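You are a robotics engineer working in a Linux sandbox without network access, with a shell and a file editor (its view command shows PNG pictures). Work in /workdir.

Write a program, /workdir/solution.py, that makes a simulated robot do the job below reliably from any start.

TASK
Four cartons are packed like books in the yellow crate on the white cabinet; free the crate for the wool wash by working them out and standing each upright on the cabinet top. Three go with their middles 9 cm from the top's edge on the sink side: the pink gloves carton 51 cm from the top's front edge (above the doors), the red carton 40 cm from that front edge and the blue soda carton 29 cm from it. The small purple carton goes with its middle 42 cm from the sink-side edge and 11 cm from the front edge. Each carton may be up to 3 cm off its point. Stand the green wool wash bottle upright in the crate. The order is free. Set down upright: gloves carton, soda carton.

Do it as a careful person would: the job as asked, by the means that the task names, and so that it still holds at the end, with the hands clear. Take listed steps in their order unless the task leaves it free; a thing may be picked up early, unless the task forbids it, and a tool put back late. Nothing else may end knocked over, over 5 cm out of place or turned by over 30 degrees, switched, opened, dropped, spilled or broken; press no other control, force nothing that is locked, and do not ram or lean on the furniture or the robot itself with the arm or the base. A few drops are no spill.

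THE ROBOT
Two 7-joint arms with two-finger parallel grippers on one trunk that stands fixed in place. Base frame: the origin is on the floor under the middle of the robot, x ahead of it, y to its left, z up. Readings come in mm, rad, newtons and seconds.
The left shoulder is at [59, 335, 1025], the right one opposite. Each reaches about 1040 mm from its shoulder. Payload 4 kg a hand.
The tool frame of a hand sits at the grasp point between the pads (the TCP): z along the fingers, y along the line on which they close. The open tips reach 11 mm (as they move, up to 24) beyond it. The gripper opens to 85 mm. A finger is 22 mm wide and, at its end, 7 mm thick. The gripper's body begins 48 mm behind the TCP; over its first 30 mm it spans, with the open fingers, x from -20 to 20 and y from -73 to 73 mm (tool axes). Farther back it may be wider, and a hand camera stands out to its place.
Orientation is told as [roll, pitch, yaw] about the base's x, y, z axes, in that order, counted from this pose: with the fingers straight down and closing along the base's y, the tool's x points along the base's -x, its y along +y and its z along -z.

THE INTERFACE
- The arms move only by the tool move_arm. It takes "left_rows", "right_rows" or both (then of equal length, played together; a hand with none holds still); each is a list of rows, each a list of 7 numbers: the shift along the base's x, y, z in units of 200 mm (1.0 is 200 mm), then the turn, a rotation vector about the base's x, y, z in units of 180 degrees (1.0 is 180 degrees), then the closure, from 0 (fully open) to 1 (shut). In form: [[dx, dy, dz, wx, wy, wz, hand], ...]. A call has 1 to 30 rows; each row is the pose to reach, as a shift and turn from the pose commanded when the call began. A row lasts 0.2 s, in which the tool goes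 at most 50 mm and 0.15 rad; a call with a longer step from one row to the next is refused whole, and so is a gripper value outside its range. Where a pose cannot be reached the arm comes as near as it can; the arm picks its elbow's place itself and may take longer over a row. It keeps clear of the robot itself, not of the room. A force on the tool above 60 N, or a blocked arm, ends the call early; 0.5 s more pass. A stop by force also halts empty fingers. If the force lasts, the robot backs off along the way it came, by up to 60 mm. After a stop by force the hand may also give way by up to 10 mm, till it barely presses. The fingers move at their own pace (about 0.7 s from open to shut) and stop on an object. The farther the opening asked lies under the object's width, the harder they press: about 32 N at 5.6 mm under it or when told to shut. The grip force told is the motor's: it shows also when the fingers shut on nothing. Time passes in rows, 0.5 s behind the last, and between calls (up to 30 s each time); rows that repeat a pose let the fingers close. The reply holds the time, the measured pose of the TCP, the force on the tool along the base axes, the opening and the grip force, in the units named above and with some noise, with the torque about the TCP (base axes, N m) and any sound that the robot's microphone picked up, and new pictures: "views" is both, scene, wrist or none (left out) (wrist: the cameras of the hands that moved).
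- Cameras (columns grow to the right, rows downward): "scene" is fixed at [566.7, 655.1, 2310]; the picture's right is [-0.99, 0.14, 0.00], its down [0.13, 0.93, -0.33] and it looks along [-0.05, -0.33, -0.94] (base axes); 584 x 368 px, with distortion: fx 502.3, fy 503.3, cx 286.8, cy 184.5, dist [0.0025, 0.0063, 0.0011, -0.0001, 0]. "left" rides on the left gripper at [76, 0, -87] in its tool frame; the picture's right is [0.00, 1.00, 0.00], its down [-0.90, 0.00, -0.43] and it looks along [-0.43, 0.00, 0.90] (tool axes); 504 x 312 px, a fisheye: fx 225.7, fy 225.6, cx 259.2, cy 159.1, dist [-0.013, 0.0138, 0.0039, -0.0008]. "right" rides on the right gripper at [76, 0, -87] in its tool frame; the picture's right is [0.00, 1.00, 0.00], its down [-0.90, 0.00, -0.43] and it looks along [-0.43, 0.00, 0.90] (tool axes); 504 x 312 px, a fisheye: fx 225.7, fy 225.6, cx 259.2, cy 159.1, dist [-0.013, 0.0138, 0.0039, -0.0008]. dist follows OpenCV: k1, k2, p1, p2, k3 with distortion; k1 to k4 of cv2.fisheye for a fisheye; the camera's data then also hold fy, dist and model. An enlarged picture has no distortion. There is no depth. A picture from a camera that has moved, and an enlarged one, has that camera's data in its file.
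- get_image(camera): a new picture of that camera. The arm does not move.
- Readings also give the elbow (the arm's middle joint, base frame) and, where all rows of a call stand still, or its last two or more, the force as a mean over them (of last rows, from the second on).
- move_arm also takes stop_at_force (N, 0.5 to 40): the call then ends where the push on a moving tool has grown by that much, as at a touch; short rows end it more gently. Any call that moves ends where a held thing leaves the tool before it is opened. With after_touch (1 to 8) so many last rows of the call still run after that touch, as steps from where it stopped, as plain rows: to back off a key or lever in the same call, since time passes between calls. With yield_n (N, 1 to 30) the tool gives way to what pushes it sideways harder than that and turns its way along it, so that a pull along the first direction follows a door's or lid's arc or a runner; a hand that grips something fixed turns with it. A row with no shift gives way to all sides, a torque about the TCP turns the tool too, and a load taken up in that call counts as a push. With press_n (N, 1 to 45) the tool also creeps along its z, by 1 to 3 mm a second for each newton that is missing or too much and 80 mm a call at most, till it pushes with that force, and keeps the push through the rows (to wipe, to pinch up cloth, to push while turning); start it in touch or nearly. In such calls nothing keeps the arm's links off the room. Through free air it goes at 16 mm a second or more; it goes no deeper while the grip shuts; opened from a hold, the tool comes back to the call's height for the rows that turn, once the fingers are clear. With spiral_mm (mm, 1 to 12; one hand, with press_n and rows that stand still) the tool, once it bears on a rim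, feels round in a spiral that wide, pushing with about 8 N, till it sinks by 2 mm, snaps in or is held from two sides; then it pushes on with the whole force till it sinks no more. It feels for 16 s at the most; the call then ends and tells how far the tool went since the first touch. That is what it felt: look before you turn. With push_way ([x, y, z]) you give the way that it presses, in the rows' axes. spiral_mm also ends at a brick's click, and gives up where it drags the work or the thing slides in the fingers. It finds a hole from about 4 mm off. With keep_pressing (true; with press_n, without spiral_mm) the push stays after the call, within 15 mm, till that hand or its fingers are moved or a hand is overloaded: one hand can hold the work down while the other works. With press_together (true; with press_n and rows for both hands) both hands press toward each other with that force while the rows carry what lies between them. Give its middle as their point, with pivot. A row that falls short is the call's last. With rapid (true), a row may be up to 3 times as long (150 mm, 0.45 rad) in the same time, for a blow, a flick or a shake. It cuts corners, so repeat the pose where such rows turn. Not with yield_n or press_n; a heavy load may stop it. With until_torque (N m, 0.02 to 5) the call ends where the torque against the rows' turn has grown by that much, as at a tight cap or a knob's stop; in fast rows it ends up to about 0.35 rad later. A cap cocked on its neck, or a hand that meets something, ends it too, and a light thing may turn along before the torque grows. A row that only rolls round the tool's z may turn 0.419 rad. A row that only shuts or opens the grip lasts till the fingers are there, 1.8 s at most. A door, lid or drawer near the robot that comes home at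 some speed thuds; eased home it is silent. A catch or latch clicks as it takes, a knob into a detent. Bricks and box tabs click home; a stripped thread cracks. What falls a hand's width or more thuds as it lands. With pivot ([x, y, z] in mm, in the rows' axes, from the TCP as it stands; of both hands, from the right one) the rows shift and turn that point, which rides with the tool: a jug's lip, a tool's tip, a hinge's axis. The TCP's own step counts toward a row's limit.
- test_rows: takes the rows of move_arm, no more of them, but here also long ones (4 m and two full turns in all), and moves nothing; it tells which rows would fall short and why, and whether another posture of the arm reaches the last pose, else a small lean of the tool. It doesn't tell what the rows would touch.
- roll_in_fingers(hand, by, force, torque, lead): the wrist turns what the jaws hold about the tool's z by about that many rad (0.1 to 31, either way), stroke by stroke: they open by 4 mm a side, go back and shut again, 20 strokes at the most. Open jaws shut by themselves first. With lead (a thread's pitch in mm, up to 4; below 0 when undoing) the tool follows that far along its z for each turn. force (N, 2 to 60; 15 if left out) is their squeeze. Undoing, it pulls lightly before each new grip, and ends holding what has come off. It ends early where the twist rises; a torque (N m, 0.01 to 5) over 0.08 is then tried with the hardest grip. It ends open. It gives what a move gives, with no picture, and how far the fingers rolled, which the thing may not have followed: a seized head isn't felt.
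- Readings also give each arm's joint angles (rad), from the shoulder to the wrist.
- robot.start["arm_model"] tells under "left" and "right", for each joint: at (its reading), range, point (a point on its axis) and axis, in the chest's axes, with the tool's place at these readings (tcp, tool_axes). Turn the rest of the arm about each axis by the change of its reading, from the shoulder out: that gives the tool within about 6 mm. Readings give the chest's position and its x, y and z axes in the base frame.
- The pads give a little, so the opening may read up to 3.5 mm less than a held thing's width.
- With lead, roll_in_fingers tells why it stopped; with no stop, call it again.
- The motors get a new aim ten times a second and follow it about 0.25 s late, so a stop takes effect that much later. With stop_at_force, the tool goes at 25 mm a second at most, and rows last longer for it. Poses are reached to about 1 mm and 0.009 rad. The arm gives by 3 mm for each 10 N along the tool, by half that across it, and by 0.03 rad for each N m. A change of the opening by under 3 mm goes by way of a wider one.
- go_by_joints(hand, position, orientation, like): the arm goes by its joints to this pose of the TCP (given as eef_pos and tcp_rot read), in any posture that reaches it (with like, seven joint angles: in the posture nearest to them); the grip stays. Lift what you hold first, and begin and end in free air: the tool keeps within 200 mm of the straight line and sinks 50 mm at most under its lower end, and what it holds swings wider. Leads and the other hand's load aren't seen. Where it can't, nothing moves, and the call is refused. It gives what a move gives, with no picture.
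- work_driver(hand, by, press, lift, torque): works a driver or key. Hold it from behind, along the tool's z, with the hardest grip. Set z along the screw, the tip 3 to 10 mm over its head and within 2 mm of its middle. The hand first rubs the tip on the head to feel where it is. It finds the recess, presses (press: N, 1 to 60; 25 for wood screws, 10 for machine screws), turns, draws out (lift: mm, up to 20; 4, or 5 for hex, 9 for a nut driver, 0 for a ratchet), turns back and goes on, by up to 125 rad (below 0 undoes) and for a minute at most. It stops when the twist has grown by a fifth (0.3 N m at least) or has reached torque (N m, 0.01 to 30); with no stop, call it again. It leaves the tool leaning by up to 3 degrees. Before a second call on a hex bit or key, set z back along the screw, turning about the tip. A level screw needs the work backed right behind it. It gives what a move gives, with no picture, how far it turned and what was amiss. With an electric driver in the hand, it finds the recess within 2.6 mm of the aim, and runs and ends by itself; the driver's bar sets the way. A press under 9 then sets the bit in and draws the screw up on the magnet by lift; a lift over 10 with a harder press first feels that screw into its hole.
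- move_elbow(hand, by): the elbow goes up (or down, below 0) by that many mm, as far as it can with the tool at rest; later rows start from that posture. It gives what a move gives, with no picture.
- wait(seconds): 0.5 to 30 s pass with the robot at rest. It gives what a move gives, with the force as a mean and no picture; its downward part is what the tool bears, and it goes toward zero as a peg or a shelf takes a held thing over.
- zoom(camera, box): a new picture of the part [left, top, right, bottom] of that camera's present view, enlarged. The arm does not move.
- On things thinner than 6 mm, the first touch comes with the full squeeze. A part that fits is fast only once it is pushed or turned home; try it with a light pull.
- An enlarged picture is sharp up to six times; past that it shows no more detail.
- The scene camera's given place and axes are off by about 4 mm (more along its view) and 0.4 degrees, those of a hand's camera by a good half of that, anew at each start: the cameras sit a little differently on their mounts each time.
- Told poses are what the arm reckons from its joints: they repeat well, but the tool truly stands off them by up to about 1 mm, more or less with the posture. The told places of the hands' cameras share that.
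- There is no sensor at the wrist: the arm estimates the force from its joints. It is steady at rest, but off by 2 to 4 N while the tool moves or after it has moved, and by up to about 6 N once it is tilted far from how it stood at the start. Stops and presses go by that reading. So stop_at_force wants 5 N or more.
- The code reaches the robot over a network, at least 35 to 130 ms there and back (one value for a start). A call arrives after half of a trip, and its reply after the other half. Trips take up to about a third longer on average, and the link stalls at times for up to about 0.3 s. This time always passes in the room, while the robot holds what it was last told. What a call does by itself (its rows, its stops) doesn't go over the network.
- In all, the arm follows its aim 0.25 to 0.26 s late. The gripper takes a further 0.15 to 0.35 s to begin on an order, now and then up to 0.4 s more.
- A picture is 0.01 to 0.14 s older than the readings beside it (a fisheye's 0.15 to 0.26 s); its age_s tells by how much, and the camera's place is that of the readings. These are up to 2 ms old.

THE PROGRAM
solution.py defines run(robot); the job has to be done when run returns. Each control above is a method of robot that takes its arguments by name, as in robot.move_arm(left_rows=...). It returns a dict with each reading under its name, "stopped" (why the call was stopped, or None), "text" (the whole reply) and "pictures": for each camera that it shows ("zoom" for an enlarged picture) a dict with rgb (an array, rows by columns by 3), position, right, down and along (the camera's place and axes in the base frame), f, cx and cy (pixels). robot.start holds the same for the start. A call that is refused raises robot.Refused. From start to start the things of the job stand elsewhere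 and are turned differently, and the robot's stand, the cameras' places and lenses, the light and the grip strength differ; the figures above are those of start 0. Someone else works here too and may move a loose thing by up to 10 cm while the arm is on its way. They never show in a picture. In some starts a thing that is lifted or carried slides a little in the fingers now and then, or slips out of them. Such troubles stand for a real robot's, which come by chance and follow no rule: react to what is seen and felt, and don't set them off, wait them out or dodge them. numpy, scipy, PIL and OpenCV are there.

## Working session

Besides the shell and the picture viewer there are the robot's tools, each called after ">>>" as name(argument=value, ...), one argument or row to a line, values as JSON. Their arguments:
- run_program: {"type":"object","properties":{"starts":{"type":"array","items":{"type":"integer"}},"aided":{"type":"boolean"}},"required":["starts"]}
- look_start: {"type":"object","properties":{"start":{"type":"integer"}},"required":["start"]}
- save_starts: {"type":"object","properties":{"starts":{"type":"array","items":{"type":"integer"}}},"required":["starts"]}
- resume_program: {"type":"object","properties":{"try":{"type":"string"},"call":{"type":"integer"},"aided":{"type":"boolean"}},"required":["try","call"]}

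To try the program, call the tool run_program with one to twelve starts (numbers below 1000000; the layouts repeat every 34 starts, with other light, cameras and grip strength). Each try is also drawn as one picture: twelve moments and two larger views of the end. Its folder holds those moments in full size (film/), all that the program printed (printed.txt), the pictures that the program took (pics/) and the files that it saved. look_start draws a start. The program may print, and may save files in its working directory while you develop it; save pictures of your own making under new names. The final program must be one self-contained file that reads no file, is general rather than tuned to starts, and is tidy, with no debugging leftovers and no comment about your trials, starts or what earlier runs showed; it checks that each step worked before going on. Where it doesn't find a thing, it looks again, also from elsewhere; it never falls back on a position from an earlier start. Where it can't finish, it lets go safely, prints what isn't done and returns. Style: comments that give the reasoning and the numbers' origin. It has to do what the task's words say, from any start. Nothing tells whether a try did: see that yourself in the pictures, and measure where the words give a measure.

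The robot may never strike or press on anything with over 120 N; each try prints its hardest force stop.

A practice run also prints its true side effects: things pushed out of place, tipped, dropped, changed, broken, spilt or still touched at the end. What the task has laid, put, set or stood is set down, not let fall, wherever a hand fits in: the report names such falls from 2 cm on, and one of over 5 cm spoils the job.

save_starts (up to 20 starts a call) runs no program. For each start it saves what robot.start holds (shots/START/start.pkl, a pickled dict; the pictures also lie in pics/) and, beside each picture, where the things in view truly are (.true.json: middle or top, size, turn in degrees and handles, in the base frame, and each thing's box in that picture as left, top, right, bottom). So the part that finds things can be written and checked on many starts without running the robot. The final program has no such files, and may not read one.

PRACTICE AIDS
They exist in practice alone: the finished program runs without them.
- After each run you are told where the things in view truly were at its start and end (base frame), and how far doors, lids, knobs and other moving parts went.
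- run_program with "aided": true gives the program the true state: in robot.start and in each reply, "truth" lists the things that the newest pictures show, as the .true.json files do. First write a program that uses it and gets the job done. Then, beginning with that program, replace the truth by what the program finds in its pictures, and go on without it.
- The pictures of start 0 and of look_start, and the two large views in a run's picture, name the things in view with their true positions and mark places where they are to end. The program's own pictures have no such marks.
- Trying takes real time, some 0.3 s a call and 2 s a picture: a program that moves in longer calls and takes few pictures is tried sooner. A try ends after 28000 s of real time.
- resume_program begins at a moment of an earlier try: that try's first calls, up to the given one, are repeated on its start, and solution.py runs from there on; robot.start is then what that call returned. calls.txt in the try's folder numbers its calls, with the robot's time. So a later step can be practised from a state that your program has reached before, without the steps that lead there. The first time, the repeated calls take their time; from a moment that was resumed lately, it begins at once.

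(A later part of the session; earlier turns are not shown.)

View /workdir/runs/018_start209/film.png

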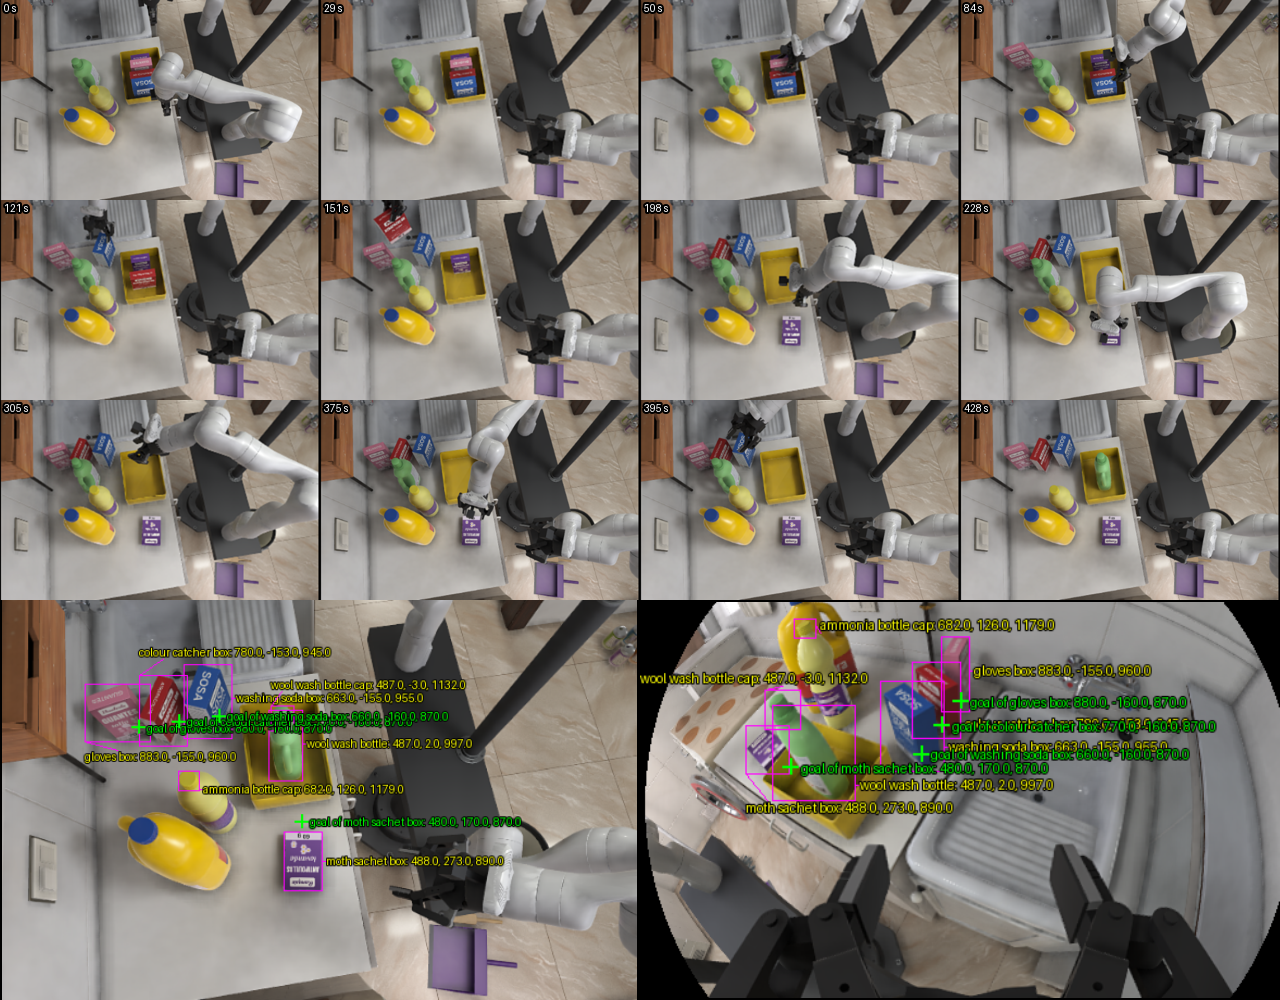

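```bash
cd /workdir && wc -l src/*.py && cat src/a_model.py src/b_vision.py
```

```text
  219 src/a_model.py
  265 src/b_vision.py
  181 src/c_plan.py
  324 src/d_world.py
  137 src/e_arm.py
  115 src/f_eyes.py
  101 src/g_grip.py
  284 src/h_job.py
 1626 total
"""Empties the yellow crate onto the cabinet top and stands the wool wash in it.

The things are found by fitting their shapes to their colours in the pictures.
Grasps and paths are then searched in that model of the room, and each step is
checked by the finger gap, the force and a new picture. Lengths are in mm and
in the base frame, angles in degrees unless rad is written.
"""
import copy
import itertools
from collections import Counter, namedtuple
from functools import partial

import cv2
import numpy as np
from scipy.sparse.csgraph import dijkstra
from scipy.spatial.transform import Rotation

# ------------------------------------------------------------------ the room
# The sizes and weights are those of the furniture and the things themselves.
# Where each of them stands is found anew in every run.

TOP = 870.0                   # height of the cabinet top
TOP_SIZE = (600.0, 800.0)     # front edge to back, sink side to far side
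DOOR_EDGE = (-19, 0, -22)     # the doors' upper outer edge, from the top's front edge
FLOOR = 4.0                   # thickness of the crate's floor
RIM = 90.0                    # height of the crate

# The task's points: mm from the front edge, mm from the sink-side edge.
GOALS = {"pink": (510, 90), "red": (400, 90), "blue": (290, 90), "purple": (110, 420)}
GOAL_TOLERANCE = 30.0

# Ranges of hue (degrees) and saturation after white balance. The least
# saturation is about half the paint's, so that outlines fall on mid-edge.
COLOURS = {
    "pink": ((315, 349), (0.17, 0.52)),
    "red": ((347, 372), (0.48, 1.0)),
    "blue": ((203, 236), (0.35, 1.0)),
    "purple": ((252, 300), (0.27, 1.0)),
    "green": ((82, 145), (0.17, 1.0)),
    "lemon": ((50, 72), (0.22, 0.62)),
    "yellow": ((36, 62), (0.62, 1.0)),
}

UP = np.array([0.0, 0.0, 1.0])


class Stuck(Exception):
    """A step cannot be done; the message says why."""


def about_z(degrees):
    """Rotation matrix, or matrices, about the vertical."""
    return Rotation.from_rotvec(np.radians(degrees)[..., None] * UP).as_matrix()


def wrap(degrees, period=360.0):
    """The equivalent angle nearest to zero."""
    return (degrees + period / 2) % period - period / 2


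def slab(length, width, low, high, radius=0.0, x=0.0, y=0.0):
    """An upright box with rounded side edges: middle, half sizes, radius."""
    return (np.array([x, y, (low + high) / 2]),
            np.array([length, width, high - low]) / 2, radius)


def disc(diameter, low, high, x=0.0, y=0.0):
    return slab(diameter, diameter, low, high, diameter / 2, x, y)


def block(x0, x1, y0, y1, low, high):
    return slab(x1 - x0, y1 - y0, low, high, 0.0, (x0 + x1) / 2, (y0 + y1) / 2)


def slab_distance(points, slabs):
    """Signed distance from points to the nearest of the slabs."""
    least = np.inf
    for middle, half, radius in slabs:
        x, y, z = np.moveaxis(np.abs(points - middle) - half + [radius, radius, 0], -1, 0)
        side = (np.hypot(np.maximum(x, 0), np.maximum(y, 0))
                + np.minimum(np.maximum(x, y), 0) - radius)
        least = np.minimum(least, np.hypot(np.maximum(side, 0), np.maximum(z, 0))
                           + np.minimum(np.maximum(side, z), 0))
    return least


class Balls:
    """A shape made of balls."""

    def __init__(self, middles, radii):
        self.middles, self.radii = middles, np.broadcast_to(radii, len(middles))

    def distance(self, points, within):
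        least = within
        for middle, radius in zip(self.middles, self.radii):
            least = np.minimum(least, np.linalg.norm(points - middle, axis=-1) - radius)
        return least


class Thing:
    """A rigid shape made of slabs. Its frame sits in the middle of its foot, x along its length."""

    def __init__(self, name, slabs, colours=(), outline=None, carton=False, weight=0.0):
        self.name, self.slabs = name, slabs
        self.weight = weight                 # in newtons
        self.colours = colours               # of its body, then of its label and cap
        self.outline = outline or slabs      # the shape as a camera sees it
        self.carton = carton                 # a carton's end toward +x is a white panel of text
        self.low = np.min([middle - half for middle, half, _ in slabs], axis=0)
        self.high = np.max([middle + half for middle, half, _ in slabs], axis=0)
        self.size = self.high - self.low
        self.place, self.turn = None, np.eye(3)
        self.skins = {}

    def at(self, place, turn):
        """The same thing in another pose."""
        other = copy.copy(self)
        other.place, other.turn = np.asarray(place, float), turn
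        return other

    @property
    def middle(self):
        return self.place + self.turn[:, 2] * self.high[2] / 2

    @property
    def top(self):
        return self.place + self.turn[:, 2] * self.high[2]

    @property
    def yaw(self):
        return np.degrees(np.arctan2(self.turn[1, 0], self.turn[0, 0]))

    @property
    def lean(self):
        return np.degrees(np.arccos(np.clip(self.turn[2, 2], -1, 1)))

    def distance(self, points, within=150.0):
        """Signed distance to the surface; only roughly beyond `within`, to save work."""
        local = (points - self.place) @ self.turn
        x, y, z = np.moveaxis(np.maximum(self.low - local, local - self.high), -1, 0)
        result = np.maximum(np.maximum(x, y), z)
        near = result < within
        if near.any():
            result[near] = slab_distance(local[near], self.slabs)
        return result

    def skin(self, step):
        """Points on the outline about `step` apart, and their normals scaled by their area."""
        if step not in self.skins:
            count = np.maximum(np.round(self.size / step).astype(int), 2)
            cell = self.size / count
            cells = np.moveaxis(np.indices(count + 2), 0, -1)
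            inside = slab_distance(self.low + (cells - 0.5) * cell, self.outline) < 0
            points, areas = [], []
            for axis, way in enumerate(np.eye(3)):
                faces = np.argwhere(np.diff(inside, axis=axis))
                points.append(self.low + (faces - 0.5 + way / 2) * cell)
                areas.append(np.full(len(faces), cell.prod() / cell[axis]))
            points, areas = np.vstack(points), np.concatenate(areas)
            normals = np.stack([slab_distance(points + way, self.outline)
                                - slab_distance(points - way, self.outline)
                                for way in np.eye(3)], axis=-1)
            normals /= np.linalg.norm(normals, axis=1, keepdims=True) + 1e-9
            points -= slab_distance(points, self.outline)[:, None] * normals
            # A staircase of cell faces has |nx| + |ny| + |nz| times the true area.
            areas /= np.maximum(np.abs(normals).sum(axis=1), 1)
            keep = normals[:, 0] < (0.9 if self.carton else 2)
            self.skins[step] = points[keep], (normals * areas[:, None])[keep]
        return self.skins[step]

    def balls(self, step):
        """Balls about `step` apart that cover the outline."""
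        return Balls(self.skin(step)[0] @ self.turn.T + self.place, 0.6 * step)


def catalogue():
    """The loose things on the cabinet, by the names used in this program."""
    def carton(name, colour, length, width, height, weight):
        return Thing(name, [slab(length, width, 0, height)], [colour], carton=True, weight=weight)

    crate_walls = [slab(200, 260, 0, FLOOR),
                   slab(4, 260, 0, RIM, x=-98), slab(4, 260, 0, RIM, x=98),
                   slab(200, 4, 0, RIM, y=-128), slab(200, 4, 0, RIM, y=128)]
    # The jug's handle stands out of the outline that is fitted, and it may be on either side.
    jug_outline = [slab(178, 108, 0, 260, 45), slab(148, 84, 0, 300, 42), slab(108, 68, 0, 322, 34),
                   disc(58, 0, 340), disc(46, 0, 368)]
    jug = jug_outline + [slab(186, 114, 0, 250, 45), slab(160, 50, 0, 306, 25),
                         slab(120, 50, 0, 326, 25)]
    ammonia = [disc(86, 0, 255), disc(68, 0, 278), disc(48, 0, 295), disc(34, 0, 321)]
    # The wool wash's frame is on the axis of its cap, which has a wider collar.
    wool_wash = [slab(112, 72, 0, 185, 30), slab(92, 60, 0, 205, 30), slab(74, 52, 0, 220, 26),
                 slab(60, 50, 0, 234, 25), disc(48, 0, 250), disc(34, 0, 281)]
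    return {
        "ammonia": Thing("ammonia bottle", ammonia, ["lemon", "purple"]),
        "jug": Thing("bleach jug", jug, ["yellow", "red", "blue", "lemon"], outline=jug_outline),
        "crate": Thing("crate", crate_walls, ["yellow"], outline=[slab(200, 260, 0, RIM, 10)]),
        "bottle": Thing("wool wash bottle", wool_wash, ["green"], weight=10.5),
        "pink": carton("pink gloves carton", "pink", 100, 40, 180, 2.5),
        "blue": carton("blue soda carton", "blue", 110, 55, 170, 10.0),
        "purple": carton("purple carton", "purple", 90, 40, 140, 2.0),
        "red": carton("red carton", "red", 120, 40, 150, 3.0),
    }


def fixtures():
    """What is built in round the cabinet, from the top's front corner on the sink side."""
    return [Thing(name, slabs) for name, slabs in {
        "cabinet and sink": [block(-30, 630, -470, 800, -200, 0)],
        "wall": [block(625, 900, -700, 1200, -200, 1000)],
        "gas pipe": [disc(24, 0, 430, 606, 235), block(600, 630, 215, 255, 229, 245),
                     block(550, 630, -330, 250, 395, 455)],
        "switch": [block(608, 630, 450, 570, 190, 290)],
        "wall box": [block(458, 630, 100, 365, 483, 630)],
        "shelf": [block(380, 630, -500, 900, 730, 1000)],
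        "tap": [block(430, 630, -290, -90, 100, 240)],
        "partition": [block(-90, 630, -610, -455, -200, 250)],
    }.items()]


# -------------------------------------------------------------------- seeing

def ramp(values, zero, one):
    """0 at `zero`, 1 at `one`, straight between them and level beyond."""
    return np.clip((values - zero) / (one - zero), 0, 1)


def filled(mask):
    """The mask with its holes filled."""
    mask = mask.astype(np.uint8)
    rims = cv2.findContours(mask, cv2.RETR_EXTERNAL, cv2.CHAIN_APPROX_SIMPLE)[0]
    return cv2.drawContours(mask, rims, -1, 1, cv2.FILLED) > 0


class View:
    """One picture with its camera."""

    def __init__(self, picture):
        self.picture = picture
        self.eye = np.array(picture["position"], float)
        self.axes = np.array([picture[key] for key in ("right", "down", "along")], float).T
        rgb = picture["rgb"].astype(np.float32) / 255
        # Wall, top and sink are grey, so the greyish pixels show the colour cast.
        high, low = rgb.max(axis=2), rgb.min(axis=2)
        self.glare = high > 0.99
        grey = rgb[(high > 0.27) & ~self.glare & (high - low < 0.22 * high)]
        if len(grey):
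            cast = np.median(grey / grey.mean(axis=1, keepdims=True), axis=0)
            rgb = np.minimum(rgb / cast, 1 / cast.max())     # overexposed channels stay equal
        self.hue, self.saturation, self.value = cv2.split(cv2.cvtColor(rgb, cv2.COLOR_RGB2HSV))
        self.masks = {
            colour: (((self.hue - first) % 360 <= last - first) & (self.saturation >= least)
                     & (self.saturation <= most) & (self.value > 0.12))
            for colour, ((first, last), (least, most)) in COLOURS.items()}
        # Closing takes in the seams of mixed colour between one thing and the next.
        self.coloured = filled(cv2.morphologyEx(self.mask(COLOURS).astype(np.uint8),
                                                cv2.MORPH_CLOSE, np.ones((5, 5), np.uint8)))
        self.hidden = np.zeros_like(self.coloured)     # where an arm or a shelf is in the way

    def mask(self, colours):
        return np.any([self.masks[colour] for colour in colours], axis=0)

    def tints(self):
        """The shares of red, green and blue in each pixel, which shadows hardly change."""
        rgb = self.picture["rgb"].astype(np.float32) + 10
        return cv2.GaussianBlur(rgb / rgb.sum(axis=2, keepdims=True), (0, 0), 1.5)

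    def pixels(self, seen):
        """Columns and rows of points given in the camera's axes, by OpenCV's lens models."""
        p = self.picture
        x, y, z = np.moveaxis(seen, -1, 0)
        off_axis = np.hypot(x, y) + 1e-6
        k = [float(value) for value in p.get("dist", np.zeros(5))]
        if p.get("model") == "fisheye":
            r = np.arctan2(off_axis, z)
            terms = k[:4]
        else:
            r = np.minimum(off_axis / np.maximum(z, 1e-3), 2.0)
            terms = [k[0], k[1], k[4]]
        scale = r * (1 + sum(term * (r * r) ** (i + 1) for i, term in enumerate(terms))) / off_axis
        return ((float(p["cx"]) + float(p["f"]) * scale * x).astype(np.float32),
                (float(p["cy"]) + float(p.get("fy", p["f"])) * scale * y).astype(np.float32))

    def covered(self, balls):
        """The pixels in which any of the balls shows, with a margin for the lens's stretching."""
        canvas = np.zeros(self.value.shape, np.uint8)
        seen = (balls.middles - self.eye) @ self.axes
        sizes = 1.25 * self.picture["f"] * balls.radii / np.linalg.norm(seen, axis=1) + 2
        circles = np.column_stack([*self.pixels(seen), sizes])
        for column, row, size in circles[seen[:, 2] > balls.radii]:
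            cv2.circle(canvas, (int(column), int(row)), int(size), 1, cv2.FILLED)
        return canvas > 0

    def hide(self, shapes):
        for balls in shapes:
            self.hidden |= self.covered(balls)


Fit = namedtuple("Fit", "score thing")


def best_pose(agreement, thing, freedoms, rounds):
    """Pattern search for the pose of a thing that agrees best with the pictures.

    Each freedom is a shift (mm) and a turn about the thing's middle (rad): the first stride.
    """
    pattern = np.array(list(itertools.product((0, -1, 1), repeat=len(freedoms))))
    pattern = pattern[np.abs(pattern).sum(axis=1) <= 2] @ np.array(freedoms, float)
    for _ in range(rounds):
        turns = Rotation.from_rotvec(pattern[:, 3:]).as_matrix() @ thing.turn
        places = thing.middle + pattern[:, :3] - turns[:, :, 2] * thing.high[2] / 2
        scores = agreement(places, turns)
        best = np.argmax(scores)
        thing = thing.at(places[best], turns[best])
        pattern *= 0.5 if best == 0 else 0.95
    return Fit(scores[best], thing)


# For a thing in some pose: the largest share of its silhouette that has its colour in any one view,
# the share of all clear votes that are against it, and the solid angle of its colour in all views.
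Support = namedtuple("Support", "shown denied area")


class Evidence:
    """What some views say about where one thing is, given the other things already found."""

    def __init__(self, thing, views, others=(), unhidden=False):
        self.thing, self.views, self.maps = thing, views, {}
        for view in views:
            # +1 on the thing's colour, print included, and -1 on plain background; half that in
            # glare, which bleaches pale paint too. The black gripper says nothing, and other things
            # say little, as they may stand in front.
            votes = -ramp(view.value, 0.18, 0.32) * np.where(view.glare, 0.5, 1.0)
            votes[view.coloured] = -1.0 if unhidden else -0.12
            votes[view.mask(thing.colours)] = 0.3
            votes[filled(view.mask(thing.colours[:1]))] = 1.0
            for other in others:
                shared = set(other.colours) & set(thing.colours)
                if shared:
                    votes[view.covered(other.balls(20)) & view.mask(shared)] = 0.0
            votes[view.hidden] = 0.0
            self.maps[view, 0] = votes.astype(np.float32)

    def votes(self, view, places, turns, step):
        """For each pose and surface point: the vote there and the solid angle it covers."""
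        points, normals = (part.astype(np.float32) for part in self.thing.skin(step))
        eyes = np.einsum("nji,nj->ni", turns, view.eye - places).astype(np.float32)
        seen = (points - eyes[:, None]) @ (turns.transpose(0, 2, 1) @ view.axes).astype(np.float32)
        facing = np.maximum(eyes @ normals.T - (points * normals).sum(axis=1), 0)
        ranges = np.einsum("nij,nij->ni", seen, seen) ** 0.5
        # The map is blurred to the spacing of the points, or their sum would be bumpy.
        blur = max(round(0.9 * step * view.picture["f"] / ranges.mean()) / 2, 0.5)
        if (view, blur) not in self.maps:
            self.maps[view, blur] = cv2.GaussianBlur(self.maps[view, 0], (0, 0), blur)
        votes = cv2.remap(self.maps[view, blur], *view.pixels(seen), cv2.INTER_LINEAR)
        return votes, facing / np.maximum(ranges, 70) ** 3     # nothing comes nearer to a lens

    def agreement(self, places, turns, step):
        """The votes summed over the thing's silhouettes, for each of the poses."""
        total = np.zeros(len(places))
        for view, first in itertools.product(self.views, range(0, len(places), 1000)):
            part = slice(first, first + 1000)
            votes, angles = self.votes(view, places[part], turns[part], step)
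            # Something unknown may hide the thing altogether, so one view's "no" is limited.
            total[part] += np.maximum((votes * angles).sum(axis=1), -0.4 * angles.sum(axis=1))
        return total

    def support(self, thing):
        """How well the views bear out a thing in this pose."""
        sums = []
        for view in self.views:
            votes, angles = self.votes(view, thing.place[None], thing.turn[None], 5)
            sums.append([angles[votes > 0.5].sum(), angles[votes < -0.7].sum(), angles.sum()])
        yes, no, whole = np.transpose(sums) + [[0], [0], [1e-9]]
        # A little of the whole counts as "yes", so that a mere sliver in view doesn't decide.
        return Support((yes / whole).max(), no.sum() / (yes + no + 0.05 * whole).sum(), yes.sum())

    def refine(self, thing, shift, turn, step, rounds=16):
        """The best fit near a pose for a thing that rests on the top, given the first strides."""
        freedoms = np.diag([shift, shift, 0, 0, 0, np.radians(turn)])[[0, 1, 5]]
        return best_pose(partial(self.agreement, step=step), thing, freedoms, rounds)

    def search(self, spots, turns, others=()):
        """The best fit near the given middles and orientations that leaves room for the others."""
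        thing = self.thing
        middles, turns = np.repeat(spots, len(turns), axis=0), np.tile(turns, (len(spots), 1, 1))
        places = middles - turns[:, :, 2] * thing.high[2] / 2
        scores = self.agreement(places, turns, 30)
        core = middles[:, None] + turns[:, None, :, 0] * thing.size[0] * [[-0.3], [0], [0.3]]
        for other in others:
            scores[other.distance(core).min(axis=1) < 3] = -np.inf
        fits = []
        for _ in range(4):
            best = np.argmax(scores)
            rough = thing.at(places[best], turns[best])
            fits.append(self.refine(rough, 10, 12, step=12, rounds=10))
            alike = np.abs(turns[:, :, 0] @ turns[best, :, 0]) > 0.8
            scores[alike & (np.linalg.norm(middles - middles[best], axis=1) < 45)] = -np.inf
        return self.refine(max(fits, key=lambda fit: fit.score).thing, 3, 4, step=6).thing


class Imprint:
    """The look of a held carton's top, print and all, by which later pictures follow it."""

    def __init__(self, thing, view):
        points, normals = thing.skin(2.5)
        sight = (view.eye - thing.place) @ thing.turn - points
        facing = ((sight * normals).sum(axis=1)
                  / (np.linalg.norm(sight, axis=1) * np.linalg.norm(normals, axis=1)))
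        self.points = points[(facing > 0.15) & (points[:, 2] > thing.high[2] - 50)]
        pose = thing.place[None], thing.turn[None]
        own = cv2.erode(filled(view.mask(thing.colours)).astype(np.float32), np.ones((3, 3)))
        self.points = self.points[self.sample(own, view, *pose)[0] > 0.5]
        if len(self.points) < 30:
            raise Stuck(f"the {thing.name} is not seen between the fingers")
        self.looks = self.sample(view.tints(), view, *pose)[0]

    def sample(self, image, view, places, turns):
        points = self.points @ turns.transpose(0, 2, 1) + places[:, None]
        return cv2.remap(image, *view.pixels((points - view.eye) @ view.axes), cv2.INTER_LINEAR)

    def find(self, thing, across, view):
        """The carton's pose in this view. It may have sunk and swung between the pads."""
        tints, along = view.tints(), np.cross(across, UP)

        def agreement(places, turns):
            # The light's colour may differ, and the fingers may hide some of the points.
            change = self.sample(tints, view, places, turns) - self.looks
            change -= np.median(change, axis=1, keepdims=True)
            return -np.minimum(np.abs(change).sum(axis=2), 0.15).mean(axis=1)

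        freedoms = [[0, 0, 3, 0, 0, 0], [*2 * along, 0, 0, 0], [*across, 0, 0, 0],
                    [*-0.01 * thing.high[2] * along, *0.02 * across]]
        fits = [best_pose(agreement, thing.at(thing.place - sunk * UP, thing.turn), freedoms, 20)
                for sunk in range(0, 41, 8)]
        return max(fits, key=lambda fit: fit.score).thing


def grid(xs, ys, z):
    return np.array([(x, y, z) for x in xs for y in ys], float)


def edge_map(view, points, axis, inward):
    """On a level grid of points: how much the picture brightens inward across an edge, and how much
    it changes in any way. Each is 1 for a clear edge that has plain grey on its inner side."""
    where = view.pixels((points - view.eye) @ view.axes)
    plain = ramp(view.saturation, 0.35, 0.25) * ramp(view.value, 0.2, 0.3) * ~view.hidden
    plain = np.roll(cv2.remap(plain, *where, cv2.INTER_LINEAR), -4 * inward, axis)
    looks = cv2.remap(np.dstack([np.log(view.value + 0.1), view.saturation]), *where,
                      cv2.INTER_LINEAR, borderMode=cv2.BORDER_REPLICATE)
    looks = cv2.GaussianBlur(looks, (0, 0), sigmaX=(3, 0.7)[axis], sigmaY=(0.7, 3)[axis])
    rise = inward * np.gradient(looks, axis=axis) / 0.06
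    return plain * np.tanh([rise[..., 0], np.hypot(rise[..., 0], 2 * rise[..., 1])])


def find_top(views, crate):
    """The top's front corner on the sink side, its yaw, and how much of each of those edges shows.

    All views are mapped onto the top's plane. There its rectangle, which holds the crate, is laid
    where the pictures turn darker outward along its front, sink-side and far edges. The doors'
    upper edge is asked for as well, or it might be taken for the front edge.
    """
    cell = 2.0
    depth, width = (int(side / cell) for side in TOP_SIZE)
    offsets = np.moveaxis(np.indices((2 * depth, 2 * width)), 0, -1) * cell - TOP_SIZE
    plane = np.dstack([offsets + crate.place[:2], np.full(offsets.shape[:2], TOP)])
    edges = sum(np.array([edge_map(view, plane, 0, 1)[0],
                          edge_map(view, plane + DOOR_EDGE, 0, 1)[1],
                          edge_map(view, plane, 1, 1)[0],
                          edge_map(view, plane, 1, -1)[0]]) for view in views)
    best = (-np.inf,)
    for yaw in np.arange(-10, 10.1, 0.25):
        warp = cv2.getRotationMatrix2D((width, depth), -yaw, 1.0)
        turned = np.array([cv2.warpAffine(edge, warp, edge.shape[::-1]) for edge in edges])
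        across, back = turned[:2, :depth].cumsum(axis=2), turned[2:].cumsum(axis=1)
        front, doors = across[..., width:] - across[..., :width]
        sink, far = back[:, depth:] - back[:, :depth]
        score = front + 0.7 * doors + sink[:, :width] + 0.5 * far[:, width:]
        corner = np.unravel_index(np.argmax(score), score.shape)
        if score[corner] > best[0]:
            shown = min(front[corner] / width, sink[corner] / depth)
            best = score[corner], offsets[corner], yaw, shown
    _, offset, yaw, shown = best
    turn = about_z(yaw)
    return np.append(crate.place[:2], TOP) + turn @ np.append(offset, 0), turn, shown
```

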